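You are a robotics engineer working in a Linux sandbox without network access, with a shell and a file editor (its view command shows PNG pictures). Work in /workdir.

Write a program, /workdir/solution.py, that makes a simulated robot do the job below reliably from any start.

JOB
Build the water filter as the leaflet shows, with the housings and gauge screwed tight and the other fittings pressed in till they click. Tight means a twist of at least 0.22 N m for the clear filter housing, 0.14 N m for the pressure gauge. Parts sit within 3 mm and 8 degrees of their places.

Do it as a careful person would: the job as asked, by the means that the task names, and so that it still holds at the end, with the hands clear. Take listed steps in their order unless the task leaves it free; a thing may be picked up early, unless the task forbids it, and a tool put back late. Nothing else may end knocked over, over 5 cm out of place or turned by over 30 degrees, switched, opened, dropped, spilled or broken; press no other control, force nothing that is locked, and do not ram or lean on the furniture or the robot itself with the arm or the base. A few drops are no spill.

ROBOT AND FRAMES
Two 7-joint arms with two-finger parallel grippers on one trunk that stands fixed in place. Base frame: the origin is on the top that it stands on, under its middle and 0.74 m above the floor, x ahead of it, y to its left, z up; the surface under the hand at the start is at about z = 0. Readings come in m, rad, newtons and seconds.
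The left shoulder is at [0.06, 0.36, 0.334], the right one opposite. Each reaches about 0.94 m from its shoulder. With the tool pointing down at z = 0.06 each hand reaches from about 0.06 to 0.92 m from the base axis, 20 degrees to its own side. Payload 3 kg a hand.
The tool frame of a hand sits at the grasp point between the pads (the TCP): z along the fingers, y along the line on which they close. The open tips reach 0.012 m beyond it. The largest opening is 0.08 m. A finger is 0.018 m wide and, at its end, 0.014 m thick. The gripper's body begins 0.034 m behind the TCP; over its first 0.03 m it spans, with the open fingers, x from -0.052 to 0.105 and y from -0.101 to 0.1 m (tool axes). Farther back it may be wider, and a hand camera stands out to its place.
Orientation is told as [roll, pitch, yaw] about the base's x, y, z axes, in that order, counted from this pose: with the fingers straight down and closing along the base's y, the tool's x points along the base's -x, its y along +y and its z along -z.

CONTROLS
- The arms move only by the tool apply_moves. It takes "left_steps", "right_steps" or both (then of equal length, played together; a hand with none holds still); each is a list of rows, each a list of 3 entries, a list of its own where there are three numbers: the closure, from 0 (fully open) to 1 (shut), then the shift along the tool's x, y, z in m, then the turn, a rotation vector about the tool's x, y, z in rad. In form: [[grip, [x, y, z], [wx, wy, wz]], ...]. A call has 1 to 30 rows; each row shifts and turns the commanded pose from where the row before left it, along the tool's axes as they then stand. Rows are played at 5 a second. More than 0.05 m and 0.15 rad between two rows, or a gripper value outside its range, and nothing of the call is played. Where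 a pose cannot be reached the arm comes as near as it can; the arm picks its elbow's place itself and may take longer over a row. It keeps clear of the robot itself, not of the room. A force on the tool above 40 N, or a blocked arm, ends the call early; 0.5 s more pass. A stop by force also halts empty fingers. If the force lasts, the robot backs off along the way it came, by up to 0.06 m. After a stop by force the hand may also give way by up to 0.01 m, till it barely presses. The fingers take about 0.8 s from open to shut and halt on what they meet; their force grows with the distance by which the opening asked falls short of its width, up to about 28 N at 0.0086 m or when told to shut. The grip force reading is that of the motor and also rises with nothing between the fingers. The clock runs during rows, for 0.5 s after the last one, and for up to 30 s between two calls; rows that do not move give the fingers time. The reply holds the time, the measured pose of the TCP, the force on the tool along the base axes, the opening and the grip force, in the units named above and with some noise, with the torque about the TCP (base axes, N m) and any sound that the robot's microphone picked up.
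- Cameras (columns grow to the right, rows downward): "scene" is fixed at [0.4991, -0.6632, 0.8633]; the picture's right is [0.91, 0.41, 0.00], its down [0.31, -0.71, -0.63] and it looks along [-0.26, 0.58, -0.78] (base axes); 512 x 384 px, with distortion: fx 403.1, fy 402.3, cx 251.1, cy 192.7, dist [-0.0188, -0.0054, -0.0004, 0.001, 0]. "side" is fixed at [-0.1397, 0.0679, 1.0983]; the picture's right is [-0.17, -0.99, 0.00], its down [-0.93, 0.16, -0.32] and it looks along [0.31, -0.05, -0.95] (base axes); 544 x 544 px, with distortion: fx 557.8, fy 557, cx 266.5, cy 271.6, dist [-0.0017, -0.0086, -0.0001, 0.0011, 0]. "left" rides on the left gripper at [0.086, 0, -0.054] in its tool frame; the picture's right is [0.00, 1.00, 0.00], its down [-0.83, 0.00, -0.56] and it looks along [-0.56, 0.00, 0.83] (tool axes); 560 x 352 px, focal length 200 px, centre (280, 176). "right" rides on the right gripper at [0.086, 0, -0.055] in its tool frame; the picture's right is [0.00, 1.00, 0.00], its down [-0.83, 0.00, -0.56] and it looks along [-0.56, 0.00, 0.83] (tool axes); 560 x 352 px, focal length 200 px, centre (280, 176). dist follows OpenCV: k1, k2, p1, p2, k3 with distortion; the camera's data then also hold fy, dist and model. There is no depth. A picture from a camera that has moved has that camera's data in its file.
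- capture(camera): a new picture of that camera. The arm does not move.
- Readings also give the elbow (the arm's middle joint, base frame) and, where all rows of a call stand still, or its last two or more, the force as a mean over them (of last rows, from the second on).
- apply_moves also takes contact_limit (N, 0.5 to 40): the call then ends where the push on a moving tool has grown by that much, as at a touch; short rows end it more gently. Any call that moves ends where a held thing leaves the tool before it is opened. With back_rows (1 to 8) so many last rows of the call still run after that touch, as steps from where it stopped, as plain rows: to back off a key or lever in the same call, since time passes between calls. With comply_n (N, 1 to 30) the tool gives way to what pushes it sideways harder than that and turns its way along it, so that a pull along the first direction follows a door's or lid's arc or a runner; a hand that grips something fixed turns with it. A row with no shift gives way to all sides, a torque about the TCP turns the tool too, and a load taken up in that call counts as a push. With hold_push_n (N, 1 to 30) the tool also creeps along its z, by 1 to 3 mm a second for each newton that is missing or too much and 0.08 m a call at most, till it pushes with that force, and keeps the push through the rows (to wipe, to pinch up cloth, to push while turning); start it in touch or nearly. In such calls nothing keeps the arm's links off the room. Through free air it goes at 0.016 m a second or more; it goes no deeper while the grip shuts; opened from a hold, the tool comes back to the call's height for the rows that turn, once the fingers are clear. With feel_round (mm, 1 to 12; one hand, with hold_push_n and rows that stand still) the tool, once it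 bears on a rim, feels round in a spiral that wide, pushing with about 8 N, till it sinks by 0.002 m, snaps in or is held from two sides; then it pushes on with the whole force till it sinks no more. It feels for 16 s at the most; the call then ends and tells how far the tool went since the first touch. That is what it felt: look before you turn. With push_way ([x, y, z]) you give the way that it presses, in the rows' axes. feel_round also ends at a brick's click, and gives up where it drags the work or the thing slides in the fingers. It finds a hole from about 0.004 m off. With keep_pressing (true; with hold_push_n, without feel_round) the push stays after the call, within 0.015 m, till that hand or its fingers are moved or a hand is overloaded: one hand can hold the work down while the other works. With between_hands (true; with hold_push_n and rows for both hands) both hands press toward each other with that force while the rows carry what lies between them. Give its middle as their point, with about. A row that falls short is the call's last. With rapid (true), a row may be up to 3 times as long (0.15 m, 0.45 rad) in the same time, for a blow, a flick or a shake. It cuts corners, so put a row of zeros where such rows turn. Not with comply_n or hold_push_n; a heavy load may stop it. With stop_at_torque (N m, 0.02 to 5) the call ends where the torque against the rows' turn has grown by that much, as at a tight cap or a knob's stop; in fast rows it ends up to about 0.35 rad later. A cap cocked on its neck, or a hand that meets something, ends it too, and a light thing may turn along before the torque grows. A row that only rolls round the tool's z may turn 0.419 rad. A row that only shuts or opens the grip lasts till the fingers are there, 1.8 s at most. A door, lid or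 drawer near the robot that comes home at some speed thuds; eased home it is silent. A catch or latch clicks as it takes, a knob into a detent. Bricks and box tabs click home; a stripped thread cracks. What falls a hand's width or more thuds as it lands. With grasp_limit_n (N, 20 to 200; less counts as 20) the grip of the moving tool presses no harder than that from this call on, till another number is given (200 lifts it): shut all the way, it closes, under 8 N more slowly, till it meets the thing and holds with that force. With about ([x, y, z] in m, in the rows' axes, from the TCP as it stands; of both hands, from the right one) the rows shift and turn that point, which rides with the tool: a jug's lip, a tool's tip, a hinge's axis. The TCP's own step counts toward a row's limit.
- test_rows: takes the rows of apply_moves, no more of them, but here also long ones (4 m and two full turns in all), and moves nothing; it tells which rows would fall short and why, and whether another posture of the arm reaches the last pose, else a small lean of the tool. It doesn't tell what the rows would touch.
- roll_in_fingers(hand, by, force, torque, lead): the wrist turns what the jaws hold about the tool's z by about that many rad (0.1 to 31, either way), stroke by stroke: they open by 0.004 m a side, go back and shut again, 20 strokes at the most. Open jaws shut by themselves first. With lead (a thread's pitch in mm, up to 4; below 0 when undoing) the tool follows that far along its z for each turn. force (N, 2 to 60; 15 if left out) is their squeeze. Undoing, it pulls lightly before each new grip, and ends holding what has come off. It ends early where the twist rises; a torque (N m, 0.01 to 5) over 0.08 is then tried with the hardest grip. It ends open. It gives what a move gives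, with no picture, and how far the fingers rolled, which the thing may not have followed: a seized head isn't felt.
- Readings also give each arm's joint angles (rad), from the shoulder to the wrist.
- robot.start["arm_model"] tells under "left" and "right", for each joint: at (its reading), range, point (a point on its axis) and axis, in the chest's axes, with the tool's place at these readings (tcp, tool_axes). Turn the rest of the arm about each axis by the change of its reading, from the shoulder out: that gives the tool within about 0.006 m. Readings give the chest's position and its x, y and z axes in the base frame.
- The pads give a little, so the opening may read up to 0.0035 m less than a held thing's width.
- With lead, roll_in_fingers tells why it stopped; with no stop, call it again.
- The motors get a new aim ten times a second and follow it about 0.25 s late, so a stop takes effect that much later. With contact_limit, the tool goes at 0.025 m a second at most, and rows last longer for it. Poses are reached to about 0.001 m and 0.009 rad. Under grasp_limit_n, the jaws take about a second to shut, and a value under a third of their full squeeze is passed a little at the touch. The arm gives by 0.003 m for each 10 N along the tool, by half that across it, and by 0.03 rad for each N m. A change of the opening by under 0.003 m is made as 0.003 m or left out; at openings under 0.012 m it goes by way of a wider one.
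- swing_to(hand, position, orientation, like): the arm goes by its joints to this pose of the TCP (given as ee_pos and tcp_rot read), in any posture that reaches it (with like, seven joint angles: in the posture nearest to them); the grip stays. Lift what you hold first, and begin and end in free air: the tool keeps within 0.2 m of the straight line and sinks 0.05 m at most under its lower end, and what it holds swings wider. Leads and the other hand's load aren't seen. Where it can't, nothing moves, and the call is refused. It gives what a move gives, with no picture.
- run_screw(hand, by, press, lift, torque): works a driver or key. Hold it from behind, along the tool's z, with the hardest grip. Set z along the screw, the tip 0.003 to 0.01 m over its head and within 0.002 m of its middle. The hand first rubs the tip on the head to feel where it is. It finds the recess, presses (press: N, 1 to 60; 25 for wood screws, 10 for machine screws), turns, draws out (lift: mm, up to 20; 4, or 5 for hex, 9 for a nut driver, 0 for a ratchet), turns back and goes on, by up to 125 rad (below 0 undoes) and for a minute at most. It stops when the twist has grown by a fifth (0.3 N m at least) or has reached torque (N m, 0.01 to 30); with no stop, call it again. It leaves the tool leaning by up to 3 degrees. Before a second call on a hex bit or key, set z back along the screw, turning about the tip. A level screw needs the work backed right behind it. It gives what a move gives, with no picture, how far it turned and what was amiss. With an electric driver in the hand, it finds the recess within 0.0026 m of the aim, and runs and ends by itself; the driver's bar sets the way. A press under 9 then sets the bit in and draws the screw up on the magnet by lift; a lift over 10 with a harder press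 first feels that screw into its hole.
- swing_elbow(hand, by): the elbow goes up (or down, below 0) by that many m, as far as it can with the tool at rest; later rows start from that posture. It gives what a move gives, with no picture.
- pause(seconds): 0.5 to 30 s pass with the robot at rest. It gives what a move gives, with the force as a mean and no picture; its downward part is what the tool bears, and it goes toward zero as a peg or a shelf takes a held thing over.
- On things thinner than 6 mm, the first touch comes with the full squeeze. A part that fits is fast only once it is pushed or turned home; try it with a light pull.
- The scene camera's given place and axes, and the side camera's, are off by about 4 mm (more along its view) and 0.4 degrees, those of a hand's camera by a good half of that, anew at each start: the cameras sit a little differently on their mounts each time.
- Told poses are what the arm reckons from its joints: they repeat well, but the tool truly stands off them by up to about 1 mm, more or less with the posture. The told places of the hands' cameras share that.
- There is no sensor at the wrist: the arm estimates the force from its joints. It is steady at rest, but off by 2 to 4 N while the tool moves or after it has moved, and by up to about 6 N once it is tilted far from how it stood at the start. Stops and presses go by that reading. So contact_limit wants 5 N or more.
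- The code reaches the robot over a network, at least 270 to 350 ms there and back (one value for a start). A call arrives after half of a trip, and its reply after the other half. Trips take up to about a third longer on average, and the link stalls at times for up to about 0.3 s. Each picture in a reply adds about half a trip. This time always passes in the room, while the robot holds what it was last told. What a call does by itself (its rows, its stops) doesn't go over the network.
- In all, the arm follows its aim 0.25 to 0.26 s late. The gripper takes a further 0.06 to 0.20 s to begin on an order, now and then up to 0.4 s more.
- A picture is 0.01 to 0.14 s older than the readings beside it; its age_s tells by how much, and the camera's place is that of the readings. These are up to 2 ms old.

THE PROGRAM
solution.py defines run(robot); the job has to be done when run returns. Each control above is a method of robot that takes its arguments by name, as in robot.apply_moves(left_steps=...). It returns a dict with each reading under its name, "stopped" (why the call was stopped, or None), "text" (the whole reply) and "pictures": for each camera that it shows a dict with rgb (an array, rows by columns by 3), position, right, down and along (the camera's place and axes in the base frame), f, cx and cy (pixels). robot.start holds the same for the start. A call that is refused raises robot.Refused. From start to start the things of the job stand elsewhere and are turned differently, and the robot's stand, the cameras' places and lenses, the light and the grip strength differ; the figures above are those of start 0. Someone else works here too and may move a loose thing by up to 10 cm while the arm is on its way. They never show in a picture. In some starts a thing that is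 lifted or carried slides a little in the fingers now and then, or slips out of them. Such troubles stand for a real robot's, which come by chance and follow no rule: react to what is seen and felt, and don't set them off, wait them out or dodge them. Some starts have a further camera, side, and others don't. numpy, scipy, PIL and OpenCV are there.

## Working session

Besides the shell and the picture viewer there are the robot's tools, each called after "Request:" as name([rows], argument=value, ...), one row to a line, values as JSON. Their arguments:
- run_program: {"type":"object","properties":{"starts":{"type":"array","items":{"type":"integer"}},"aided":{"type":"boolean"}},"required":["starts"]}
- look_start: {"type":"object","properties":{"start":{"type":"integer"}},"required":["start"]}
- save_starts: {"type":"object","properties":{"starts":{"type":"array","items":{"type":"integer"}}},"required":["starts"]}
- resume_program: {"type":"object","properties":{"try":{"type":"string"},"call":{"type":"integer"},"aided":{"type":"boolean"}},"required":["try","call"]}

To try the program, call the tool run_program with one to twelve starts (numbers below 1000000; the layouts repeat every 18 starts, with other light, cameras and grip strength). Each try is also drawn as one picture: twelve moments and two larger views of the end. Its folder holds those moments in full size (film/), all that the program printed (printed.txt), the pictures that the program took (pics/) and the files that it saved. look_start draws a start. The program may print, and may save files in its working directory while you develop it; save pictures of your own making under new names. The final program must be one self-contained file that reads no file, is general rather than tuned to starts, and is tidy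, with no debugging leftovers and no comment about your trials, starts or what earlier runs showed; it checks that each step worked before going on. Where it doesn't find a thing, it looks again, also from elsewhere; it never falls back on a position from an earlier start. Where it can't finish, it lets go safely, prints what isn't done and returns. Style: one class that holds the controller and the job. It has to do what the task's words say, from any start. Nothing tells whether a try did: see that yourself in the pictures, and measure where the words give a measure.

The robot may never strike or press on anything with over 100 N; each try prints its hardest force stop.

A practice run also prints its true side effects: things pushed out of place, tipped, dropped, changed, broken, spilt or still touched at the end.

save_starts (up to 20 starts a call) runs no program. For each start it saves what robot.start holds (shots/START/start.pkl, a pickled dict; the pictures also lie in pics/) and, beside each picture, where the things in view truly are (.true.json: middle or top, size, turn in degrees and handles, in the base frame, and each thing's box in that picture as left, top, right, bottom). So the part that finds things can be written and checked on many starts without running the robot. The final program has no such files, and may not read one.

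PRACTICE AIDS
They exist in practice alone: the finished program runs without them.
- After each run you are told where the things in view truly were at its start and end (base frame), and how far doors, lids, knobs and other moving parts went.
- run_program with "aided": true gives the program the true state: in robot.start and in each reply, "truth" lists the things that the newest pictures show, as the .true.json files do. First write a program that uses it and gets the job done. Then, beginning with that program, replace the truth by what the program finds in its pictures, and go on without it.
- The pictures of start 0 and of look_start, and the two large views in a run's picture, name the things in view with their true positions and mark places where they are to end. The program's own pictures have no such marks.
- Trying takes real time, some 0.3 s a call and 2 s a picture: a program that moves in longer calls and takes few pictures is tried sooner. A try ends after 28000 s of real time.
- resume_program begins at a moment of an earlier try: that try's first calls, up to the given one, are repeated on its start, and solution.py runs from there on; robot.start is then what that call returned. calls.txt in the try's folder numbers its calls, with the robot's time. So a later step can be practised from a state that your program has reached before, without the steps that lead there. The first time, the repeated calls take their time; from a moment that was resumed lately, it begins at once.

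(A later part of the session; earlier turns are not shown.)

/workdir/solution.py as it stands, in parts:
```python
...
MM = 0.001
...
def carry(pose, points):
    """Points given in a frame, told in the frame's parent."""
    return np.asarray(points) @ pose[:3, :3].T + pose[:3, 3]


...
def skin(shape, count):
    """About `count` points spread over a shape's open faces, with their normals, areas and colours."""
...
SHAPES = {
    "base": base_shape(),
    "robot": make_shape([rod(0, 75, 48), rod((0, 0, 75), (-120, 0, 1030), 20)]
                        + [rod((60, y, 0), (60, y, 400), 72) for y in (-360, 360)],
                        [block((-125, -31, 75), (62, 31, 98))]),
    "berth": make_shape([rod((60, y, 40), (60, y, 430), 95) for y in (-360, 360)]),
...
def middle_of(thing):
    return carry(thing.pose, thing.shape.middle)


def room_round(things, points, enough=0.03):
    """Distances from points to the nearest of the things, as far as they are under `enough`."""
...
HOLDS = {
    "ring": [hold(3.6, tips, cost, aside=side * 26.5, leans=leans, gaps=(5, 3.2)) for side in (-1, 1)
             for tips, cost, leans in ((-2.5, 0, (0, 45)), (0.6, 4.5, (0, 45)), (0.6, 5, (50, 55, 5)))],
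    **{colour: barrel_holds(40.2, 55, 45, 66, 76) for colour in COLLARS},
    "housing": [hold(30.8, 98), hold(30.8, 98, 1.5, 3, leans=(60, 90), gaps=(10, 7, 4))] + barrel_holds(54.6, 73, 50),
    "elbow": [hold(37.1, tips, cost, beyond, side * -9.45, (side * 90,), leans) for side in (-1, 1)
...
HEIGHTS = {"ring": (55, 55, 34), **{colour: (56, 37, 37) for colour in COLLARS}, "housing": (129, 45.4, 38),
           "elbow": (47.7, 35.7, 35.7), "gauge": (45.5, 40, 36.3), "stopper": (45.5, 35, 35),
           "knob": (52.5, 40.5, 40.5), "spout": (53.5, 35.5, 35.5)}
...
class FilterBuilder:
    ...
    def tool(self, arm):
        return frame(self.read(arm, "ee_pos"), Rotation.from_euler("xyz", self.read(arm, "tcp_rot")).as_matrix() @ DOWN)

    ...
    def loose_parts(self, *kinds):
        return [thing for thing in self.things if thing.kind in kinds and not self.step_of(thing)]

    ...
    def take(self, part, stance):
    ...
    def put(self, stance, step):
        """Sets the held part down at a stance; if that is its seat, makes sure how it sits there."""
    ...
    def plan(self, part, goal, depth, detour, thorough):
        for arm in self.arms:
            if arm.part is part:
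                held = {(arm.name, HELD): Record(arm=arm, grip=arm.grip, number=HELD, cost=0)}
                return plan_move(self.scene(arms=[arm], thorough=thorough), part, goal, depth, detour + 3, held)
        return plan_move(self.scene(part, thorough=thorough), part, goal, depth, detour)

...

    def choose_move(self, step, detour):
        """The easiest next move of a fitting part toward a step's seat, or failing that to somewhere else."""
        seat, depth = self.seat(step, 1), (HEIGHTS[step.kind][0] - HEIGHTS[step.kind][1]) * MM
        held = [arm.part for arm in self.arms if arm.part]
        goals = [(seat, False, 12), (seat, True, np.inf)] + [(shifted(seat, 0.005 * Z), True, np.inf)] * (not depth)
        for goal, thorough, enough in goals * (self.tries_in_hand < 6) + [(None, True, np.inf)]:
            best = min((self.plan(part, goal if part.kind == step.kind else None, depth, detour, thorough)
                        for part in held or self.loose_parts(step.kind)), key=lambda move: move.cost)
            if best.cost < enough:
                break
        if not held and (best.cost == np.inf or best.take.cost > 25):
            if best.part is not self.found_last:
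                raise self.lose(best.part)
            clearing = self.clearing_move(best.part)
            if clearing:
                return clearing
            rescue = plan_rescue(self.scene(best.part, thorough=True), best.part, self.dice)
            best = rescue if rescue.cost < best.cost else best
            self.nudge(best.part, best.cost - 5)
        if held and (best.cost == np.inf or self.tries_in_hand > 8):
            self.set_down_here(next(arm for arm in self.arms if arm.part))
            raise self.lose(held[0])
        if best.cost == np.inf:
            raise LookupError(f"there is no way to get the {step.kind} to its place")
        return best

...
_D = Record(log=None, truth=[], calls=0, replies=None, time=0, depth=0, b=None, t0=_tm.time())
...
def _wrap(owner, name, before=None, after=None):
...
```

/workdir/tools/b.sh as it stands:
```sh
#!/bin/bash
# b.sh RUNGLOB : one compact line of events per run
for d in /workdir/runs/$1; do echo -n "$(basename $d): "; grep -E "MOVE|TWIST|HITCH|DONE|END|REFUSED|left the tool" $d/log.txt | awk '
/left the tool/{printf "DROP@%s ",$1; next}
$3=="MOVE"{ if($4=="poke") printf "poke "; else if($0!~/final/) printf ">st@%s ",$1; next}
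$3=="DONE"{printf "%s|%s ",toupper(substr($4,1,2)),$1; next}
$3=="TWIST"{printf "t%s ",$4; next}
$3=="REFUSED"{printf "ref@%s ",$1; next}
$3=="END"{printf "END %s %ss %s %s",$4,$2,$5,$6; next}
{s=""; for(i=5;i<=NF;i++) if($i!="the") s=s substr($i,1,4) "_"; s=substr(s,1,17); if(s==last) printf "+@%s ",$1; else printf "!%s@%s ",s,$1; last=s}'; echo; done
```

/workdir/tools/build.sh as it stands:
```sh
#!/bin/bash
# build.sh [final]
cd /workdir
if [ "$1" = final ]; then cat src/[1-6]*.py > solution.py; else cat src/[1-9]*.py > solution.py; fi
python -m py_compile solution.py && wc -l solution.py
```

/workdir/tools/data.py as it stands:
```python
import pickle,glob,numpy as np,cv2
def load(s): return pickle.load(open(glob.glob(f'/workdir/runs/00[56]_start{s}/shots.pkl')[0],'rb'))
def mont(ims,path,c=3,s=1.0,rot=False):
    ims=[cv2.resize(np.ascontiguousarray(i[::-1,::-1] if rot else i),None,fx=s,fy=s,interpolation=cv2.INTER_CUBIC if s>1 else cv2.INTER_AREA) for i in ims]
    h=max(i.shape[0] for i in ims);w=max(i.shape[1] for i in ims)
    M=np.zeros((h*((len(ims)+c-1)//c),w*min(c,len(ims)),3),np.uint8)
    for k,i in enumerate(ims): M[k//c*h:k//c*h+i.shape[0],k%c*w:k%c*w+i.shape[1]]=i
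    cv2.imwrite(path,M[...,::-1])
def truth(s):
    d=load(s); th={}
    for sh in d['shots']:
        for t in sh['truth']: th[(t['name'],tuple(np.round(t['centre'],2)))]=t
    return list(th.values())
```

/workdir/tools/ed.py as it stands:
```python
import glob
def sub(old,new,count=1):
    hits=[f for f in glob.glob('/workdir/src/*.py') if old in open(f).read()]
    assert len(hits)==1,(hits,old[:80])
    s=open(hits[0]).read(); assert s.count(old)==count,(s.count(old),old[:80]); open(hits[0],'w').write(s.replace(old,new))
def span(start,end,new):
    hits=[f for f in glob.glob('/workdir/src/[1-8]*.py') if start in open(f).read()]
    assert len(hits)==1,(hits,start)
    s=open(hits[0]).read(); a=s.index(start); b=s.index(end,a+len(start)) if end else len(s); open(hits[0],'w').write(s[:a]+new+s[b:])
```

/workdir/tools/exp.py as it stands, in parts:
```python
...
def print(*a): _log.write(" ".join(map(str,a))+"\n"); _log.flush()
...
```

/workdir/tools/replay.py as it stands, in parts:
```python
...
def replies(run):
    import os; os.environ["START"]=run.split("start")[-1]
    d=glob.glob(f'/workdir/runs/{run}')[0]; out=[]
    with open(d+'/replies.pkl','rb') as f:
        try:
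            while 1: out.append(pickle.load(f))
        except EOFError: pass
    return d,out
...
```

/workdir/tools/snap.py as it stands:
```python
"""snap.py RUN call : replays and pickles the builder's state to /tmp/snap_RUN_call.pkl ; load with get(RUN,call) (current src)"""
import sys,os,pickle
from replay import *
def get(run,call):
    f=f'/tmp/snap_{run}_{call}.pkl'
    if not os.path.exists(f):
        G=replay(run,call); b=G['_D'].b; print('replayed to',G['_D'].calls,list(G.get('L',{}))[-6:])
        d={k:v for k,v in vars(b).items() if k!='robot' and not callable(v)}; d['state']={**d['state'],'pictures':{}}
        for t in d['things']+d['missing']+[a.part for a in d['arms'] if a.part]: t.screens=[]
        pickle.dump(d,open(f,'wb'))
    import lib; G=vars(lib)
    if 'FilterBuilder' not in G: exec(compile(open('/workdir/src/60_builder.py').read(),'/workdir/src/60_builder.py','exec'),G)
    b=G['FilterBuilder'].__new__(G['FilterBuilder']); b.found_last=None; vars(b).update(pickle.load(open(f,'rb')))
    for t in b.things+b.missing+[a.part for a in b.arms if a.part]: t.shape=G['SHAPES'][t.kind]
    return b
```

```bash
cd /workdir/tools; export OMP_NUM_THREADS=1; cat > /tmp/a.py <<'E'
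from ed import *
sub('''    def choose_move(self, step, detour):
        """The easiest next move of a fitting part toward a step's seat, or failing that to somewhere else."""
        seat, depth = self.seat(step, 1), (HEIGHTS[step.kind][0] - HEIGHTS[step.kind][1]) * MM
        held = [arm.part for arm in self.arms if arm.part]
''','''    def in_the_way(self, step):
        """The loose parts that lie where a step's part has to go."""
        faces = skin(SHAPES[step.kind], 400).points
        path = np.vstack([carry(self.seat(step, stage), faces) for stage in np.linspace(0, 2, 15)])
        return [part for part in self.loose_parts(*HOLDS) if room_round([part], path).min() < 0]

    def choose_move(self, step, detour):
        """The easiest next move of a fitting part toward a step's seat, or failing that to somewhere else.

        Whatever lies on that seat is moved first.
        """
        def fits(part):
            return part.kind == step.kind and all(other is part for other in blocking)

        seat, depth = self.seat(step, 1), (HEIGHTS[step.kind][0] - HEIGHTS[step.kind][1]) * MM
        held, blocking = [arm.part for arm in self.arms if arm.part], self.in_the_way(step)
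''')
sub('''            best = min((self.plan(part, goal if part.kind == step.kind else None, depth, detour, thorough)
                        for part in held or self.loose_parts(step.kind)), key=lambda move: move.cost)''',
'''            best = min((self.plan(part, goal if fits(part) else None, depth, detour, thorough)
                        for part in held or blocking or self.loose_parts(step.kind)), key=lambda move: move.cost)''')
E
python < /tmp/a.py; cat > /tmp/a.py <<'E'
from snap import *
import lib,time
from lib import *
b=get('029_start208',57)
for st in b.steps: t=time.time(); print(st.kind,[ (p.kind,middle_of(p)*1000) for p in b.in_the_way(st)], '%.3f'%(time.time()-t))
step=b.steps[0]
m=b.choose_move(step,12); print(m.part.kind,middle_of(m.part)*1000,m.cost,m.take.cost,m.take.tool[:3,3]*1000,m.put.final)
E
python < /tmp/a.py; cd ..; tools/build.sh; cat >> solution.py <<'E'
def DEV_SETUP(b):
    del b.steps[1:]
    _wrap(FilterBuilder, 'look', before=lambda *a: _D.calls > 260 and _sys.exit())
E
```

```text
ring [('ring', array([381.06429797, -64.9212802 ,  45.69245596]))] 0.008
ring [] 0.006
ring [] 0.006
cream [('ring', array([381.06429797, -64.9212802 ,  45.69245596]))] 0.004
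black [] 0.003
green [] 0.003
housing [('ring', array([381.06429797, -64.9212802 ,  45.69245596]))] 0.003
housing [] 0.003
housing [] 0.003
elbow [] 0.003
gauge [] 0.003
stopper [] 0.003
knob [] 0.002
spout [] 0.004
ring [381.06429797 -64.9212802   45.69245596] 12.155902919666758 2.9560996996263262 [358.34774999 -80.85605417  64.5335165 ] True
2607 solution.py
```

Request:
resume_program(try="029_start208", call=57, aided=true)

```text
start 208: the program ran to its end; ended at 347 s after 141 calls; force stops 0; side effects: none; picture: runs/031_start208/film.png
truly, at the start (base frame, m): filter base middle [0.288, -0.079, 0.029], turned -154.0 degrees; orange sealing ring middle [0.218, 0.297, 0.017], turned -89.0 degrees; cream sediment filter middle [0.266, -0.439, 0.054], turned 90.0 degrees; orange sealing ring middle [0.219, 0.213, 0.017], turned -89.0 degrees; black carbon filter middle [0.406, -0.382, 0.054], turned -18.0 degrees; orange sealing ring middle [0.22, 0.129, 0.017], turned -89.0 degrees; green mineral filter middle [0.364, -0.286, 0.054], turned -31.0 degrees; clear filter housing middle [0.305, 0.415, 0.028], turned -175.0 degrees; clear filter housing middle [0.414, 0.241, 0.064], turned -177.0 degrees; clear filter housing middle [0.326, 0.098, 0.064], turned -1.0 degrees; white inlet elbow middle [0.395, 0.154, 0.016], turned 159.0 degrees; pressure gauge middle [0.238, -0.346, 0.025], turned 79.0 degrees; red flush stopper middle [0.305, 0.209, 0.021], turned 147.0 degrees; blue flow knob middle [0.188, -0.299, 0.015], turned -79.0 degrees; steel filter spout middle [0.381, -0.481, 0.089], turned -102.0 degrees; water filter leaflet middle [0.578, 0.017, 0.133], turned -94.0 degrees
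truly, at the end (base frame, m): filter base middle [0.288, -0.078, 0.029], turned -154.0 degrees; orange sealing ring middle [0.218, 0.297, 0.017], turned -89.0 degrees; cream sediment filter middle [0.266, -0.439, 0.054], turned 90.0 degrees; orange sealing ring middle [0.376, -0.061, 0.036], turned -15.0 degrees; black carbon filter middle [0.406, -0.382, 0.054], turned -18.0 degrees; orange sealing ring middle [0.22, 0.129, 0.017], turned -89.0 degrees; green mineral filter middle [0.364, -0.286, 0.054], turned -31.0 degrees; clear filter housing middle [0.414, 0.241, 0.064], turned -177.0 degrees; clear filter housing middle [0.326, 0.098, 0.064], turned -1.0 degrees; white inlet elbow middle [0.395, 0.154, 0.016], turned 159.0 degrees; pressure gauge middle [0.238, -0.346, 0.025], turned 79.0 degrees; red flush stopper middle [0.305, 0.21, 0.021], turned 147.0 degrees; blue flow knob middle [0.188, -0.299, 0.015], turned -79.0 degrees; steel filter spout middle [0.381, -0.481, 0.089], turned -102.0 degrees
```

```bash
cd /workdir; tools/b.sh "031*"; grep -E "ring|MOVE|DONE|HITCH" runs/031_start208/log.txt | cut -c1-200 | head -70
```

```text
031_start208: poke poke poke !ring_is_not_wher_@57 poke +@80 poke +@94 !ring_need_anot_st@115 +@117 +@119 poke RI|137 END 1 346.4s cpu30 real251
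  28  156.0   search ring s1.25 f0.85 [217.1 297.1 19.1] err[-0.9 0.1 2.1] tilt 1.1/0
  28  156.0   search ring s1.32 f0.93 [219.9 129.2 19.7] err[-0.1 0.2 2.7] tilt 1.9/0
  28  156.0   search ring s0.77 f0.50 [225.7 121.0 36.5] err[5.7 -8.0 19.5] tilt 57.9/0
  28  156.0   search ring s1.12 f0.76 [381.1 -64.3 48.4] err[-0.9 0.7 0.4] tilt 159.0/22
  28  156.0 MOVE poke right [352.6 -52.4 71.0] tilt0 op0 c0.1
  37  184.8     ringfit down 0.79 hung 1.18 m0.56 [376.3 -61.3 35.9] err[-3.7 3.7 -12.1] tilt 0.0/25
  37  184.8 MOVE poke right [376.6 -36.5 70.9] tilt0 op0 c0.1
  47  198.2     ringfit down 0.93 hung 1.38 m0.76 [376.1 -61.6 35.9] err[-2.9 3.4 -12.1] tilt 0.0/25
  47  198.2 MOVE poke right [388.6 -39.9 70.9] tilt0 op0 c0.1
  57  211.1     ringfit down 0.71 hung 0.93 m0.45 [376.2 -61.4 35.9] err[0.2 -2.4 -12.1] tilt 0.0/25
  57  211.1 HITCH RuntimeError the ring is not where it was 
  67  226.1   search ring s1.04 f0.75 [375.9 -59.3 47.8] err[-0.1 -0.3 -0.2] tilt 27.4/25
  67  226.1 MOVE poke left [378.7 -86.6 70.9] tilt0 op0 c0.1
  75  240.2     ringfit down 1.21 hung 1.40 m0.81 [375.9 -63.8 36.1] err[-0.1 -3.8 -11.9] tilt 0.0/21
  80  246.3     ringfit down 1.07 hung 1.37 m0.83 [375.8 -63.7 36.1] err[-0.2 -3.7 -11.9] tilt 0.0/21
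  80  246.3 HITCH RuntimeError the ring is not where it was 
  86  254.3   search ring s1.02 f0.74 [375.8 -59.9 47.5] err[-0.2 0.1 -0.5] tilt 22.2/21
  86  254.3 MOVE poke right [379.4 -112.9 65.3] tilt14 op0 c9.1 [-1.9 25.6 0.0] [374.6 -43.5 43.7]
  94  278.6 HITCH RuntimeError the ring is not where it was 
 104  293.0   search ring s1.04 f0.72 [376.1 -57.0 47.3] err[0.1 1.0 -0.7] tilt 159.0/19
 104  293.0 MOVE ring left [398.9 -72.6 64.7] tilt39 op10 c3.8 -> left [394.9 -88.5 69.2] tilt58 op14 c3.9 final w4 z14 gc7.0 cpu28 real194
 115  310.9     prior ring [375.5 -63.3 176.4] err[-1.5 1.7 -10.6] tilt 0.0/18
 115  310.9     held ring s1.11 f0.77 [377.0 -64.3 185.5] err[-0.0 0.7 -1.5] tilt 22.5/18
 115  310.9 HITCH RuntimeError the ring needs another stance 
 115  310.9 MOVE ring held -> left [390.2 -86.3 71.5] tilt60 op14 c2.0 final w4 z16 gc7.0 cpu28 real211
 117  313.3     prior ring [377.5 -64.9 137.4] err[2.5 -0.9 -10.6] tilt 22.6/6
 117  313.3     held ring s1.18 f0.84 [376.5 -63.4 146.3] err[1.5 0.6 -1.7] tilt 3.5/6
 117  313.3 HITCH RuntimeError the ring needs another stance 
 117  313.3 MOVE ring held -> left [397.7 -80.4 70.0] tilt62 op14 c2.6 final w4 z15 gc7.0 cpu29 real215
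 119  315.5     prior ring [377.9 -63.5 137.6] err[1.9 0.5 -11.4] tilt 20.2/6
 119  315.5     held ring s1.26 f0.89 [376.7 -64.1 148.4] err[0.7 -0.1 -0.6] tilt 3.5/6
 119  315.5 HITCH RuntimeError the ring needs another stance 
 119  315.5 MOVE ring held -> left [399.2 -75.7 69.2] tilt59 op10 c3.3 final w4 z14 gc7.0 cpu29 real219
 121  317.4     prior ring [377.3 -62.8 136.0] err[2.3 0.2 -11.0] tilt 20.8/4
 121  317.4     held ring s1.26 f0.89 [376.1 -63.5 145.7] err[1.1 -0.5 -1.3] tilt 4.8/4
 123  319.3     prior ring [378.1 -61.3 60.7] err[2.1 -0.3 -11.3] tilt 23.2/6
 123  319.3     held ring s1.32 f0.95 [376.8 -61.4 70.6] err[0.8 -0.4 -1.4] tilt 0.1/6
 127  324.9     ringfit down 1.02 hung 1.61 m0.86 [376.0 -62.0 35.8] err[0.0 -0.0 -8.2] tilt 0.0/13
 127  324.9 MOVE poke left [397.7 -49.2 70.8] tilt0 op0 c0.1
 137  339.1     ringfit down 1.53 hung 1.05 m0.83 [376.0 -62.1 36.1] err[-0.0 -1.1 0.1] tilt 0.0/0
 137  339.1 DONE ring 
```

```bash
cd /workdir/tools; export OMP_NUM_THREADS=1; (timeout 500 python t_mix.py "[1,2,3]" > /tmp/m1.txt 2>&1 &  timeout 500 python t_mix.py "[4,5,6]" > /tmp/m2.txt 2>&1; wait); cat /tmp/m1.txt /tmp/m2.txt
```

```text
1 [338  -8] -168  ho:nA> ga:s60 28s
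2 [270 -79] 173  ga:s60 kn:w 26s
3 [340 -45] -36  ga:s60 12s
4 [372 127] -92  el:>> ga:s60 24s
5 [324 -27] 71  ga:s60 12s
6 [266  13] -155  ri:n(ho) ga:s60 29s
```

```bash
cd /workdir; grep -E "TWIST|DONE (housing|gauge)" runs/029_start216/log.txt; cd tools; cat > /tmp/a.py <<'E'
from replay import *
d,R=replies('029_start216')
last={}
for i,(n,k,r) in enumerate(R):
    if n=='capture' and r.get('truth'):
        h=[t for t in r['truth'] if 'housing' in t['name'] or 'base' in t['name']]
        if len(h)>=4: last=(i,h)
print(last[0]); [print({k:v for k,v in t.items() if k in('name','centre','tilt','yaw','size')}) for t in last[1]]
E
python < /tmp/a.py; ls ../runs/029_start216
```

```text
 265  466.9 TWIST 0.43 run3.02
 265  466.9 DONE housing run3.02
 306  585.6 TWIST 0.62 run3.04
 306  585.6 DONE housing run3.04
 347  706.5 TWIST 0.47 run3.05
 347  706.5 DONE housing run3.05
 516 1109.9 TWIST 0.35 run2.97
 516 1109.9 DONE gauge run2.97
590
{'name': 'filter base', 'centre': [0.211, -0.03, 0.029], 'size': [0.29, 0.14, 0.058], 'yaw': -7.0, 'tilt': 0}
{'name': 'clear filter housing', 'centre': [0.128, 0.004, 0.095], 'size': [0.056, 0.056, 0.112], 'yaw': -102.0, 'tilt': 0}
{'name': 'clear filter housing', 'centre': [0.299, -0.018, 0.094], 'size': [0.056, 0.056, 0.112], 'yaw': -142.0, 'tilt': 0}
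{'name': 'clear filter housing', 'centre': [0.214, -0.007, 0.094], 'size': [0.056, 0.056, 0.112], 'yaw': 154.0, 'tilt': 0}
calls.txt
film
film.png
log.txt
pics
printed.txt
replies.pkl
solution.py
```

```bash
cd /workdir; tools/build.sh final; cp solution.py tools/solution_032.txt; awk 'length>120{print FILENAME": "FNR}' solution.py; grep -n "DEV_\|_log\|open(\|truth\|pickle" solution.py; python -m pyflakes solution.py 2>/dev/null; sed -n 1,30p solution.py
```

```text
2533 solution.py
import functools
import itertools
import math
from types import SimpleNamespace as Record

import cv2
import numpy as np
from scipy.spatial.transform import Rotation

MM = 0.001
DEG = math.pi / 180
X, Y, Z = np.eye(3)
DOWN = np.diag([-1.0, 1.0, -1.0])
CORNERS = np.array(list(itertools.product((-1, 1), repeat=3)))


# ------------------------------------------------------------------ poses

def unit(v):
    return np.asarray(v, float) / (np.linalg.norm(v) + 1e-12)


def length(v):
    return float(np.linalg.norm(v))


def wrap(angle):
    return (angle + math.pi) % (2 * math.pi) - math.pi
```

Request:
run_program(starts=[218,219,220,221,222,223,224,225,226,227])

```text
start 218: the program ran to its end; ended at 1063 s after 474 calls; force stops 0; side effects: none; picture: runs/032_start218/film.png
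truly, at the start (base frame, m): filter base middle [0.338, 0.046, 0.029], turned 11.0 degrees; orange sealing ring middle [0.265, 0.405, 0.017], turned -92.0 degrees; cream sediment filter middle [0.43, -0.192, 0.054], turned -107.0 degrees; orange sealing ring middle [0.263, 0.321, 0.017], turned -92.0 degrees; black carbon filter middle [0.374, -0.394, 0.054], turned -171.0 degrees; orange sealing ring middle [0.26, 0.237, 0.017], turned -92.0 degrees; green mineral filter middle [0.338, -0.331, 0.054], turned 43.0 degrees; clear filter housing middle [0.445, 0.515, 0.028], turned 179.0 degrees; clear filter housing middle [0.361, 0.51, 0.028], turned 91.0 degrees; clear filter housing middle [0.464, 0.225, 0.064], turned -13.0 degrees; white inlet elbow middle [0.374, 0.38, 0.016], turned 38.0 degrees; pressure gauge middle [0.248, -0.292, 0.025], turned -15.0 degrees; red flush stopper middle [0.338, 0.233, 0.021], turned -172.0 degrees; blue flow knob middle [0.271, -0.165, 0.019], turned -92.0 degrees; steel filter spout middle [0.457, -0.361, 0.089], turned -90.0 degrees; water filter leaflet middle [0.634, 0.06, 0.133], turned -93.0 degrees
truly, at the end (base frame, m): filter base middle [0.337, 0.046, 0.029], turned 11.0 degrees; orange sealing ring middle [0.417, 0.085, 0.036], turned -31.0 degrees; cream sediment filter middle [0.248, 0.053, 0.083], turned -62.0 degrees; orange sealing ring middle [0.332, 0.069, 0.036], turned 43.0 degrees; black carbon filter middle [0.333, 0.069, 0.083], turned -6.0 degrees; orange sealing ring middle [0.248, 0.053, 0.036], turned -48.0 degrees; green mineral filter middle [0.417, 0.086, 0.083], turned 13.0 degrees; clear filter housing middle [0.333, 0.069, 0.094], turned 173.0 degrees; clear filter housing middle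 [0.417, 0.086, 0.094], turned -67.0 degrees; clear filter housing middle [0.248, 0.053, 0.094], turned -22.0 degrees; white inlet elbow middle [0.219, -0.023, 0.055], turned 12.0 degrees; pressure gauge middle [0.287, -0.009, 0.053], turned -75.0 degrees; red flush stopper middle [0.346, 0.003, 0.048], turned 99.0 degrees; blue flow knob middle [0.405, 0.014, 0.051], turned -122.0 degrees; steel filter spout middle [0.49, 0.032, 0.115], turned 12.0 degrees

start 219: the program ran to its end; ended at 1140 s after 544 calls; force stops 1, the hardest at 40 N; side effects: none; picture: runs/032_start219/film.png
truly, at the start (base frame, m): filter base middle [0.286, 0.071, 0.029], turned -81.0 degrees; orange sealing ring middle [0.28, 0.459, 0.017], turned -90.0 degrees; cream sediment filter middle [0.452, -0.175, 0.054], turned 69.0 degrees; orange sealing ring middle [0.28, 0.375, 0.017], turned -90.0 degrees; black carbon filter middle [0.362, -0.286, 0.054], turned 142.0 degrees; orange sealing ring middle [0.28, 0.291, 0.017], turned -90.0 degrees; green mineral filter middle [0.331, -0.357, 0.054], turned -20.0 degrees; clear filter housing middle [0.547, 0.512, 0.028], turned 116.0 degrees; clear filter housing middle [0.445, 0.375, 0.064], turned -90.0 degrees; clear filter housing middle [0.388, 0.099, 0.028], turned -165.0 degrees; white inlet elbow middle [0.362, 0.488, 0.016], turned -49.0 degrees; pressure gauge middle [0.255, -0.213, 0.025], turned 63.0 degrees; red flush stopper middle [0.385, 0.357, 0.021], turned -100.0 degrees; blue flow knob middle [0.256, -0.133, 0.019], turned 123.0 degrees; steel filter spout middle [0.457, -0.311, 0.089], turned -90.0 degrees; water filter leaflet middle [0.636, 0.064, 0.133], turned -88.0 degrees
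truly, at the end (base frame, m): filter base middle [0.286, 0.072, 0.029], turned -81.0 degrees; orange sealing ring middle [0.297, 0.16, 0.036], turned -132.0 degrees; cream sediment filter middle [0.297, 0.161, 0.083], turned 113.0 degrees; orange sealing ring middle [0.322, -0.01, 0.036], turned -22.0 degrees; black carbon filter middle [0.31, 0.075, 0.083], turned -128.0 degrees; orange sealing ring middle [0.31, 0.075, 0.036], turned -46.0 degrees; green mineral filter middle [0.322, -0.01, 0.083], turned -116.0 degrees; clear filter housing middle [0.31, 0.076, 0.094], turned -75.0 degrees; clear filter housing middle [0.297, 0.161, 0.094], turned -144.0 degrees; clear filter housing middle [0.323, -0.009, 0.094], turned 75.0 degrees; white inlet elbow middle [0.223, 0.194, 0.055], turned -82.0 degrees; pressure gauge middle [0.234, 0.125, 0.053], turned -147.0 degrees; red flush stopper middle [0.243, 0.066, 0.048], turned -124.0 degrees; blue flow knob middle [0.252, 0.006, 0.051], turned 33.0 degrees; steel filter spout middle [0.264, -0.08, 0.115], turned -82.0 degrees

start 220: the program ran to its end; ended at 1007 s after 459 calls; force stops 2, the hardest at 40 N; side effects: none; picture: runs/032_start220/film.png
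truly, at the start (base frame, m): filter base middle [0.274, 0.03, 0.029], turned -2.0 degrees; orange sealing ring middle [0.23, 0.409, 0.017], turned -90.0 degrees; cream sediment filter middle [0.265, -0.383, 0.054], turned 116.0 degrees; orange sealing ring middle [0.23, 0.325, 0.017], turned -90.0 degrees; black carbon filter middle [0.302, -0.297, 0.054], turned -60.0 degrees; orange sealing ring middle [0.23, 0.241, 0.017], turned -90.0 degrees; green mineral filter middle [0.411, -0.242, 0.054], turned -167.0 degrees; clear filter housing middle [0.45, 0.508, 0.028], turned 147.0 degrees; clear filter housing middle [0.395, 0.325, 0.064], turned -90.0 degrees; clear filter housing middle [0.429, 0.23, 0.064], turned -95.0 degrees; white inlet elbow middle [0.333, 0.45, 0.016], turned -87.0 degrees; pressure gauge middle [0.21, -0.271, 0.025], turned -32.0 degrees; red flush stopper middle [0.327, 0.327, 0.021], turned 138.0 degrees; blue flow knob middle [0.183, -0.17, 0.016], turned -162.0 degrees; steel filter spout middle [0.407, -0.361, 0.089], turned -90.0 degrees; water filter leaflet middle [0.582, 0.004, 0.133], turned -92.0 degrees
truly, at the end (base frame, m): filter base middle [0.273, 0.029, 0.029], turned -1.0 degrees; orange sealing ring middle [0.358, 0.052, 0.036], turned -178.0 degrees; cream sediment filter middle [0.187, 0.055, 0.083], turned 42.0 degrees; orange sealing ring middle [0.273, 0.053, 0.036], turned -40.0 degrees; black carbon filter middle [0.273, 0.053, 0.083], turned -104.0 degrees; orange sealing ring middle [0.187, 0.054, 0.036], turned 60.0 degrees; green mineral filter middle [0.359, 0.052, 0.083], turned 165.0 degrees; clear filter housing middle [0.359, 0.052, 0.094], turned 179.0 degrees; clear filter housing middle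 [0.273, 0.053, 0.094], turned -160.0 degrees; clear filter housing middle [0.187, 0.055, 0.094], turned -87.0 degrees; white inlet elbow middle [0.142, -0.012, 0.055], turned -1.0 degrees; pressure gauge middle [0.212, -0.014, 0.053], turned -122.0 degrees; red flush stopper middle [0.272, -0.015, 0.048], turned 64.0 degrees; blue flow knob middle [0.332, -0.016, 0.051], turned 123.0 degrees; steel filter spout middle [0.419, -0.016, 0.115], turned 1.0 degrees

start 221: the program ran to its end; ended at 1159 s after 547 calls; force stops 0; side effects: none; picture: runs/032_start221/film.png
truly, at the start (base frame, m): filter base middle [0.285, -0.001, 0.029], turned 14.0 degrees; orange sealing ring middle [0.288, 0.405, 0.017], turned -90.0 degrees; cream sediment filter middle [0.326, -0.467, 0.02], turned 95.0 degrees; orange sealing ring middle [0.288, 0.321, 0.017], turned -90.0 degrees; black carbon filter middle [0.414, -0.204, 0.054], turned 128.0 degrees; orange sealing ring middle [0.288, 0.237, 0.017], turned -90.0 degrees; green mineral filter middle [0.403, -0.291, 0.054], turned -92.0 degrees; clear filter housing middle [0.464, 0.366, 0.064], turned 22.0 degrees; clear filter housing middle [0.567, 0.281, 0.028], turned -1.0 degrees; clear filter housing middle [0.527, 0.114, 0.028], turned -163.0 degrees; white inlet elbow middle [0.354, 0.219, 0.016], turned 58.0 degrees; pressure gauge middle [0.23, -0.22, 0.017], turned -19.0 degrees; red flush stopper middle [0.394, 0.334, 0.021], turned 173.0 degrees; blue flow knob middle [0.279, -0.148, 0.016], turned -98.0 degrees; steel filter spout middle [0.452, -0.364, 0.089], turned -92.0 degrees; water filter leaflet middle [0.644, -0.011, 0.133], turned -90.0 degrees
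truly, at the end (base frame, m): filter base middle [0.285, 0.0, 0.029], turned 14.0 degrees; orange sealing ring middle [0.361, 0.045, 0.036], turned 148.0 degrees; cream sediment filter middle [0.195, 0.003, 0.083], turned -165.0 degrees; orange sealing ring middle [0.278, 0.023, 0.036], turned -76.0 degrees; black carbon filter middle [0.279, 0.023, 0.083], turned 97.0 degrees; orange sealing ring middle [0.195, 0.002, 0.036], turned -60.0 degrees; green mineral filter middle [0.362, 0.044, 0.083], turned -121.0 degrees; clear filter housing middle [0.196, 0.002, 0.094], turned -76.0 degrees; clear filter housing middle [0.279, 0.024, 0.094], turned 51.0 degrees; clear filter housing middle [0.362, 0.045, 0.094], turned 28.0 degrees; white inlet elbow middle [0.17, -0.074, 0.055], turned 13.0 degrees; pressure gauge middle [0.238, -0.057, 0.053], turned 146.0 degrees; red flush stopper middle [0.296, -0.042, 0.048], turned 112.0 degrees; blue flow knob middle [0.354, -0.027, 0.051], turned -81.0 degrees; steel filter spout middle [0.438, -0.005, 0.115], turned 16.0 degrees

start 222: the program ran to its end; ended at 1279 s after 581 calls; force stops 0; side effects: none; picture: runs/032_start222/film.png
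truly, at the start (base frame, m): filter base middle [0.244, 0.075, 0.029], turned -6.0 degrees; orange sealing ring middle [0.23, 0.459, 0.017], turned -90.0 degrees; cream sediment filter middle [0.502, -0.174, 0.02], turned 87.0 degrees; orange sealing ring middle [0.23, 0.375, 0.017], turned -90.0 degrees; black carbon filter middle [0.277, -0.339, 0.054], turned -150.0 degrees; orange sealing ring middle [0.23, 0.291, 0.017], turned -90.0 degrees; green mineral filter middle [0.352, -0.24, 0.054], turned -63.0 degrees; clear filter housing middle [0.513, 0.519, 0.028], turned 110.0 degrees; clear filter housing middle [0.316, 0.275, 0.064], turned -150.0 degrees; clear filter housing middle [0.416, 0.152, 0.028], turned -136.0 degrees; white inlet elbow middle [0.376, 0.458, 0.016], turned 84.0 degrees; pressure gauge middle [0.21, -0.207, 0.025], turned -8.0 degrees; red flush stopper middle [0.313, 0.376, 0.021], turned -70.0 degrees; blue flow knob middle [0.182, -0.078, 0.011], turned -85.0 degrees; steel filter spout middle [0.407, -0.311, 0.089], turned -90.0 degrees; water filter leaflet middle [0.587, 0.106, 0.133], turned -91.0 degrees
truly, at the end (base frame, m): filter base middle [0.242, 0.073, 0.029], turned -6.0 degrees; orange sealing ring middle [0.16, 0.106, 0.036], turned 135.0 degrees; cream sediment filter middle [0.159, 0.106, 0.083], turned -4.0 degrees; orange sealing ring middle [0.245, 0.098, 0.036], turned -176.0 degrees; black carbon filter middle [0.245, 0.096, 0.083], turned 150.0 degrees; orange sealing ring middle [0.33, 0.088, 0.036], turned 137.0 degrees; green mineral filter middle [0.33, 0.088, 0.083], turned 71.0 degrees; clear filter housing middle [0.244, 0.097, 0.094], turned -107.0 degrees; clear filter housing middle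 [0.159, 0.107, 0.094], turned -38.0 degrees; clear filter housing middle [0.33, 0.088, 0.094], turned 48.0 degrees; white inlet elbow middle [0.108, 0.044, 0.055], turned -7.0 degrees; pressure gauge middle [0.177, 0.036, 0.053], turned -173.0 degrees; red flush stopper middle [0.237, 0.03, 0.048], turned -175.0 degrees; blue flow knob middle [0.297, 0.023, 0.051], turned -100.0 degrees; steel filter spout middle [0.383, 0.014, 0.115], turned -5.0 degrees

start 223: the program ran to its end; ended at 1062 s after 484 calls; force stops 1, the hardest at 40 N; side effects: none; picture: runs/032_start223/film.png
truly, at the start (base frame, m): filter base middle [0.361, -0.081, 0.029], turned -91.0 degrees; orange sealing ring middle [0.265, 0.31, 0.017], turned -91.0 degrees; cream sediment filter middle [0.295, -0.476, 0.054], turned -127.0 degrees; orange sealing ring middle [0.264, 0.226, 0.017], turned -91.0 degrees; black carbon filter middle [0.344, -0.405, 0.054], turned -179.0 degrees; orange sealing ring middle [0.263, 0.142, 0.017], turned -91.0 degrees; green mineral filter middle [0.431, -0.34, 0.054], turned -3.0 degrees; clear filter housing middle [0.43, 0.309, 0.064], turned -91.0 degrees; clear filter housing middle [0.452, 0.209, 0.064], turned 147.0 degrees; clear filter housing middle [0.359, 0.339, 0.064], turned 2.0 degrees; white inlet elbow middle [0.357, 0.122, 0.016], turned -6.0 degrees; pressure gauge middle [0.252, -0.392, 0.027], turned -94.0 degrees; red flush stopper middle [0.355, 0.155, 0.021], turned 177.0 degrees; blue flow knob middle [0.258, -0.314, 0.019], turned -94.0 degrees; steel filter spout middle [0.419, -0.48, 0.089], turned -94.0 degrees; water filter leaflet middle [0.624, -0.073, 0.133], turned -89.0 degrees
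truly, at the end (base frame, m): filter base middle [0.361, -0.082, 0.029], turned -91.0 degrees; orange sealing ring middle [0.383, -0.169, 0.036], turned 57.0 degrees; cream sediment filter middle [0.387, 0.004, 0.083], turned -51.0 degrees; orange sealing ring middle [0.384, -0.083, 0.036], turned -91.0 degrees; black carbon filter middle [0.385, -0.082, 0.083], turned -104.0 degrees; orange sealing ring middle [0.386, 0.004, 0.036], turned 178.0 degrees; green mineral filter middle [0.383, -0.168, 0.083], turned 13.0 degrees; clear filter housing middle [0.385, -0.083, 0.094], turned -173.0 degrees; clear filter housing middle [0.386, 0.003, 0.094], turned 109.0 degrees; clear filter housing middle [0.383, -0.169, 0.094], turned -50.0 degrees; white inlet elbow middle [0.319, 0.048, 0.055], turned -91.0 degrees; pressure gauge middle [0.318, -0.022, 0.053], turned 71.0 degrees; red flush stopper middle [0.317, -0.082, 0.048], turned 12.0 degrees; blue flow knob middle [0.316, -0.141, 0.051], turned 71.0 degrees; steel filter spout middle [0.314, -0.229, 0.115], turned -90.0 degrees

start 224: the program ran to its end; ended at 1239 s after 591 calls; force stops 0; side effects: none; picture: runs/032_start224/film.png
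truly, at the start (base frame, m): filter base middle [0.335, 0.011, 0.029], turned 166.0 degrees; orange sealing ring middle [0.277, 0.399, 0.017], turned -87.0 degrees; cream sediment filter middle [0.468, -0.193, 0.054], turned 83.0 degrees; orange sealing ring middle [0.281, 0.315, 0.017], turned -87.0 degrees; black carbon filter middle [0.388, -0.227, 0.054], turned 63.0 degrees; orange sealing ring middle [0.285, 0.232, 0.017], turned -87.0 degrees; green mineral filter middle [0.335, -0.371, 0.054], turned 4.0 degrees; clear filter housing middle [0.45, 0.515, 0.028], turned 176.0 degrees; clear filter housing middle [0.482, 0.317, 0.064], turned 156.0 degrees; clear filter housing middle [0.493, 0.132, 0.028], turned -170.0 degrees; white inlet elbow middle [0.391, 0.187, 0.012], turned -146.0 degrees; pressure gauge middle [0.268, -0.259, 0.027], turned -104.0 degrees; red flush stopper middle [0.38, 0.249, 0.021], turned 91.0 degrees; blue flow knob middle [0.247, -0.191, 0.019], turned -60.0 degrees; steel filter spout middle [0.418, -0.374, 0.089], turned -104.0 degrees; water filter leaflet middle [0.634, -0.039, 0.133], turned -89.0 degrees
truly, at the end (base frame, m): filter base middle [0.334, 0.005, 0.029], turned 166.0 degrees; orange sealing ring middle [0.328, -0.018, 0.036], turned 154.0 degrees; cream sediment filter middle [0.412, -0.039, 0.083], turned 114.0 degrees; orange sealing ring middle [0.245, 0.002, 0.036], turned -12.0 degrees; black carbon filter middle [0.329, -0.019, 0.083], turned 109.0 degrees; orange sealing ring middle [0.411, -0.038, 0.036], turned 30.0 degrees; green mineral filter middle [0.245, 0.002, 0.083], turned -101.0 degrees; clear filter housing middle [0.328, -0.018, 0.094], turned 155.0 degrees; clear filter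 housing middle [0.412, -0.038, 0.094], turned 118.0 degrees; clear filter housing middle [0.245, 0.002, 0.094], turned -177.0 degrees; white inlet elbow middle [0.47, 0.018, 0.055], turned 168.0 degrees; pressure gauge middle [0.403, 0.034, 0.053], turned -44.0 degrees; red flush stopper middle [0.344, 0.048, 0.048], turned -164.0 degrees; blue flow knob middle [0.286, 0.062, 0.051], turned -15.0 degrees; steel filter spout middle [0.201, 0.082, 0.115], turned 167.0 degrees

start 225: the program ran to its end; ended at 1187 s after 518 calls; force stops 1, the hardest at 40 N; side effects: none; picture: runs/032_start225/film.png
truly, at the start (base frame, m): filter base middle [0.249, -0.003, 0.029], turned -180.0 degrees; orange sealing ring middle [0.226, 0.367, 0.017], turned -95.0 degrees; cream sediment filter middle [0.475, -0.221, 0.047], turned 53.0 degrees; orange sealing ring middle [0.219, 0.283, 0.017], turned -95.0 degrees; black carbon filter middle [0.313, -0.24, 0.054], turned -169.0 degrees; orange sealing ring middle [0.211, 0.2, 0.017], turned -95.0 degrees; green mineral filter middle [0.311, -0.297, 0.054], turned 83.0 degrees; clear filter housing middle [0.379, 0.343, 0.064], turned 82.0 degrees; clear filter housing middle [0.309, 0.158, 0.064], turned -7.0 degrees; clear filter housing middle [0.41, 0.172, 0.064], turned 32.0 degrees; white inlet elbow middle [0.324, 0.368, 0.016], turned -96.0 degrees; pressure gauge middle [0.213, -0.329, 0.025], turned 33.0 degrees; red flush stopper middle [0.294, 0.225, 0.024], turned -95.0 degrees; blue flow knob middle [0.18, -0.256, 0.015], turned 127.0 degrees; steel filter spout middle [0.407, -0.411, 0.089], turned -90.0 degrees; water filter leaflet middle [0.584, -0.059, 0.133], turned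 -91.0 degrees
truly, at the end (base frame, m): filter base middle [0.249, -0.002, 0.029], turned -179.0 degrees; orange sealing ring middle [0.163, -0.027, 0.036], turned -142.0 degrees; cream sediment filter middle [0.334, -0.026, 0.083], turned 163.0 degrees; orange sealing ring middle [0.334, -0.025, 0.036], turned 81.0 degrees; black carbon filter middle [0.249, -0.027, 0.083], turned -48.0 degrees; orange sealing ring middle [0.249, -0.026, 0.036], turned 108.0 degrees; green mineral filter middle [0.164, -0.028, 0.083], turned -89.0 degrees; clear filter housing middle [0.163, -0.027, 0.094], turned -1.0 degrees; clear filter housing middle [0.335, -0.025, 0.094], turned -27.0 degrees; clear filter housing middle [0.249, -0.026, 0.094], turned 10.0 degrees; white inlet elbow middle [0.378, 0.044, 0.055], turned -176.0 degrees; pressure gauge middle [0.308, 0.042, 0.053], turned 108.0 degrees; red flush stopper middle [0.248, 0.042, 0.048], turned -6.0 degrees; blue flow knob middle [0.188, 0.041, 0.051], turned -113.0 degrees; steel filter spout middle [0.101, 0.039, 0.115], turned -178.0 degrees

start 226: the program ran to its end; ended at 1167 s after 519 calls; force stops 0; side effects: none; picture: runs/032_start226/film.png
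truly, at the start (base frame, m): filter base middle [0.288, -0.079, 0.029], turned -154.0 degrees; orange sealing ring middle [0.218, 0.297, 0.017], turned -89.0 degrees; cream sediment filter middle [0.266, -0.439, 0.054], turned 90.0 degrees; orange sealing ring middle [0.219, 0.213, 0.017], turned -89.0 degrees; black carbon filter middle [0.406, -0.382, 0.054], turned -18.0 degrees; orange sealing ring middle [0.22, 0.129, 0.017], turned -89.0 degrees; green mineral filter middle [0.364, -0.286, 0.054], turned -31.0 degrees; clear filter housing middle [0.305, 0.415, 0.028], turned -175.0 degrees; clear filter housing middle [0.414, 0.241, 0.064], turned -177.0 degrees; clear filter housing middle [0.326, 0.098, 0.064], turned -1.0 degrees; white inlet elbow middle [0.395, 0.154, 0.016], turned 159.0 degrees; pressure gauge middle [0.238, -0.346, 0.025], turned 79.0 degrees; red flush stopper middle [0.305, 0.209, 0.021], turned 147.0 degrees; blue flow knob middle [0.188, -0.299, 0.015], turned -79.0 degrees; steel filter spout middle [0.381, -0.481, 0.089], turned -102.0 degrees; water filter leaflet middle [0.578, 0.017, 0.133], turned -94.0 degrees
truly, at the end (base frame, m): filter base middle [0.287, -0.079, 0.029], turned -155.0 degrees; orange sealing ring middle [0.219, -0.138, 0.036], turned -31.0 degrees; cream sediment filter middle [0.376, -0.064, 0.083], turned 179.0 degrees; orange sealing ring middle [0.376, -0.064, 0.036], turned -120.0 degrees; black carbon filter middle [0.297, -0.101, 0.083], turned 118.0 degrees; orange sealing ring middle [0.297, -0.1, 0.036], turned 135.0 degrees; green mineral filter middle [0.22, -0.137, 0.083], turned 134.0 degrees; clear filter housing middle [0.22, -0.137, 0.094], turned 29.0 degrees; clear filter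 housing middle [0.298, -0.101, 0.094], turned 158.0 degrees; clear filter housing middle [0.375, -0.064, 0.094], turned -22.0 degrees; white inlet elbow middle [0.386, 0.016, 0.055], turned -155.0 degrees; pressure gauge middle [0.323, -0.014, 0.053], turned 170.0 degrees; red flush stopper middle [0.269, -0.039, 0.048], turned -79.0 degrees; blue flow knob middle [0.214, -0.065, 0.051], turned 90.0 degrees; steel filter spout middle [0.136, -0.102, 0.115], turned -155.0 degrees

start 227: the program ran to its end; ended at 1078 s after 479 calls; force stops 0; side effects: none; picture: runs/032_start227/film.png
truly, at the start (base frame, m): filter base middle [0.343, -0.057, 0.029], turned 159.0 degrees; orange sealing ring middle [0.276, 0.364, 0.017], turned -94.0 degrees; cream sediment filter middle [0.299, -0.441, 0.054], turned 161.0 degrees; orange sealing ring middle [0.271, 0.28, 0.017], turned -94.0 degrees; black carbon filter middle [0.346, -0.275, 0.054], turned 5.0 degrees; orange sealing ring middle [0.265, 0.196, 0.017], turned -94.0 degrees; green mineral filter middle [0.44, -0.238, 0.054], turned -177.0 degrees; clear filter housing middle [0.428, 0.38, 0.064], turned -118.0 degrees; clear filter housing middle [0.469, 0.272, 0.064], turned 42.0 degrees; clear filter housing middle [0.442, 0.148, 0.064], turned -141.0 degrees; white inlet elbow middle [0.353, 0.171, 0.016], turned 128.0 degrees; pressure gauge middle [0.247, -0.329, 0.027], turned -96.0 degrees; red flush stopper middle [0.333, 0.234, 0.021], turned 31.0 degrees; blue flow knob middle [0.255, -0.252, 0.019], turned -96.0 degrees; steel filter spout middle [0.411, -0.423, 0.089], turned -96.0 degrees; water filter leaflet middle [0.629, -0.033, 0.133], turned -88.0 degrees
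truly, at the end (base frame, m): filter base middle [0.343, -0.058, 0.029], turned 159.0 degrees; orange sealing ring middle [0.254, -0.051, 0.036], turned 1.0 degrees; cream sediment filter middle [0.415, -0.111, 0.083], turned -139.0 degrees; orange sealing ring middle [0.334, -0.08, 0.036], turned -55.0 degrees; black carbon filter middle [0.334, -0.081, 0.083], turned -71.0 degrees; orange sealing ring middle [0.414, -0.111, 0.036], turned -53.0 degrees; green mineral filter middle [0.254, -0.05, 0.083], turned -132.0 degrees; clear filter housing middle [0.254, -0.05, 0.094], turned -156.0 degrees; clear filter housing middle [0.334, -0.081, 0.094], turned -12.0 degrees; clear filter housing middle [0.414, -0.112, 0.094], turned -165.0 degrees; white inlet elbow middle [0.479, -0.064, 0.055], turned 159.0 degrees; pressure gauge middle [0.415, -0.039, 0.053], turned -51.0 degrees; red flush stopper middle [0.359, -0.017, 0.048], turned 145.0 degrees; blue flow knob middle [0.303, 0.004, 0.051], turned -35.0 degrees; steel filter spout middle [0.221, 0.036, 0.115], turned 160.0 degrees
```

```bash
cd /workdir; cat runs/032_*/printed.txt; cat > tools/ends.py <<'E'
"""ends.py < rows: start, base x y yaw, then x y of 3 rings, cream, black, green, 3 housings, elbow, gauge, stopper, knob, spout, elbow yaw, spout yaw (mm, deg)"""
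import sys,numpy as np
C=[(-86,24),(0,24),(86,24)]; want=np.array(C*3+[(-129.5,-44),(-60,-44),(0,-44),(60,-44),(146.5,-44)])
for line in sys.stdin:
    v=np.array(line.split(),float); P=v[4:32].reshape(-1,2)-v[1:3]; best=None
    for yaw in v[3]+np.linspace(-.5,.5,11):
        c,s=np.cos(np.radians(yaw)),np.sin(np.radians(yaw)); L=P@np.array([[c,-s],[s,c]])
        for a in (0,6): L[a:a+3]=L[a:a+3][np.argsort(L[a:a+3,0])]
        e=np.linalg.norm(L-want,axis=1); best=e if best is None or (e**2).sum()<(best**2).sum() else best
    print(int(v[0]),'worst offset %.1f mm (item %d)'%(best.max(),best.argmax()),'elbow/spout turn',(v[32:]-v[3]+180)%360-180)
E
python tools/ends.py <<'E'
218 337 46 11 417 85 332 69 248 53 248 53 333 69 417 86 333 69 417 86 248 53 219 -23 287 -9 346 3 405 14 490 32 12 12
219 286 72 -81 297 160 322 -10 310 75 297 161 310 75 322 -10 310 76 297 161 323 -9 223 194 234 125 243 66 252 6 264 -80 -82 -82
220 273 29 -1 358 52 273 53 187 54 187 55 273 53 359 52 359 52 273 53 187 55 142 -12 212 -14 272 -15 332 -16 419 -16 -1 1
221 285 0 14 361 45 278 23 195 2 195 3 279 23 362 44 196 2 279 24 362 45 170 -74 238 -57 296 -42 354 -27 438 -5 13 16
222 242 73 -6 160 106 245 98 330 88 159 106 245 96 330 88 244 97 159 107 330 88 108 44 177 36 237 30 297 23 383 14 -7 -5
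223 361 -82 -91 383 -169 384 -83 386 4 387 4 385 -82 383 -168 385 -83 386 3 383 -169 319 48 318 -22 317 -82 316 -141 314 -229 -91 -90
224 334 5 166 328 -18 245 2 411 -38 412 -39 329 -19 245 2 328 -18 412 -38 245 2 470 18 403 34 344 48 286 62 201 82 168 167
225 249 -2 -179 163 -27 334 -25 249 -26 334 -26 249 -27 164 -28 163 -27 335 -25 249 -26 378 44 308 42 248 42 188 41 101 39 -176 -178
226 287 -79 -155 219 -138 376 -64 297 -100 376 -64 297 -101 220 -137 220 -137 298 -101 375 -64 386 16 323 -14 269 -39 214 -65 136 -102 -155 -155
227 343 -58 159 254 -51 334 -80 414 -111 415 -111 334 -81 254 -50 254 -50 334 -81 414 -112 479 -64 415 -39 359 -17 303 4 221 36 159 160
E
ls runs/032_start220; grep -v "s \(apply_moves\|capture\|swing_to\)$" runs/032_start220/calls.txt | head
```

```text
218 worst offset 1.3 mm (item 2) elbow/spout turn [1. 1.]
219 worst offset 0.8 mm (item 8) elbow/spout turn [-1. -1.]
220 worst offset 1.5 mm (item 9) elbow/spout turn [0. 2.]
221 worst offset 1.4 mm (item 2) elbow/spout turn [-1.  2.]
222 worst offset 1.2 mm (item 1) elbow/spout turn [-1.  1.]
223 worst offset 1.4 mm (item 13) elbow/spout turn [0. 1.]
224 worst offset 1.1 mm (item 0) elbow/spout turn [2. 1.]
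225 worst offset 1.8 mm (item 3) elbow/spout turn [3. 1.]
226 worst offset 1.0 mm (item 0) elbow/spout turn [0. 0.]
227 worst offset 1.4 mm (item 2) elbow/spout turn [0. 1.]
calls.txt
film
film.png
pics
printed.txt
solution.py
```

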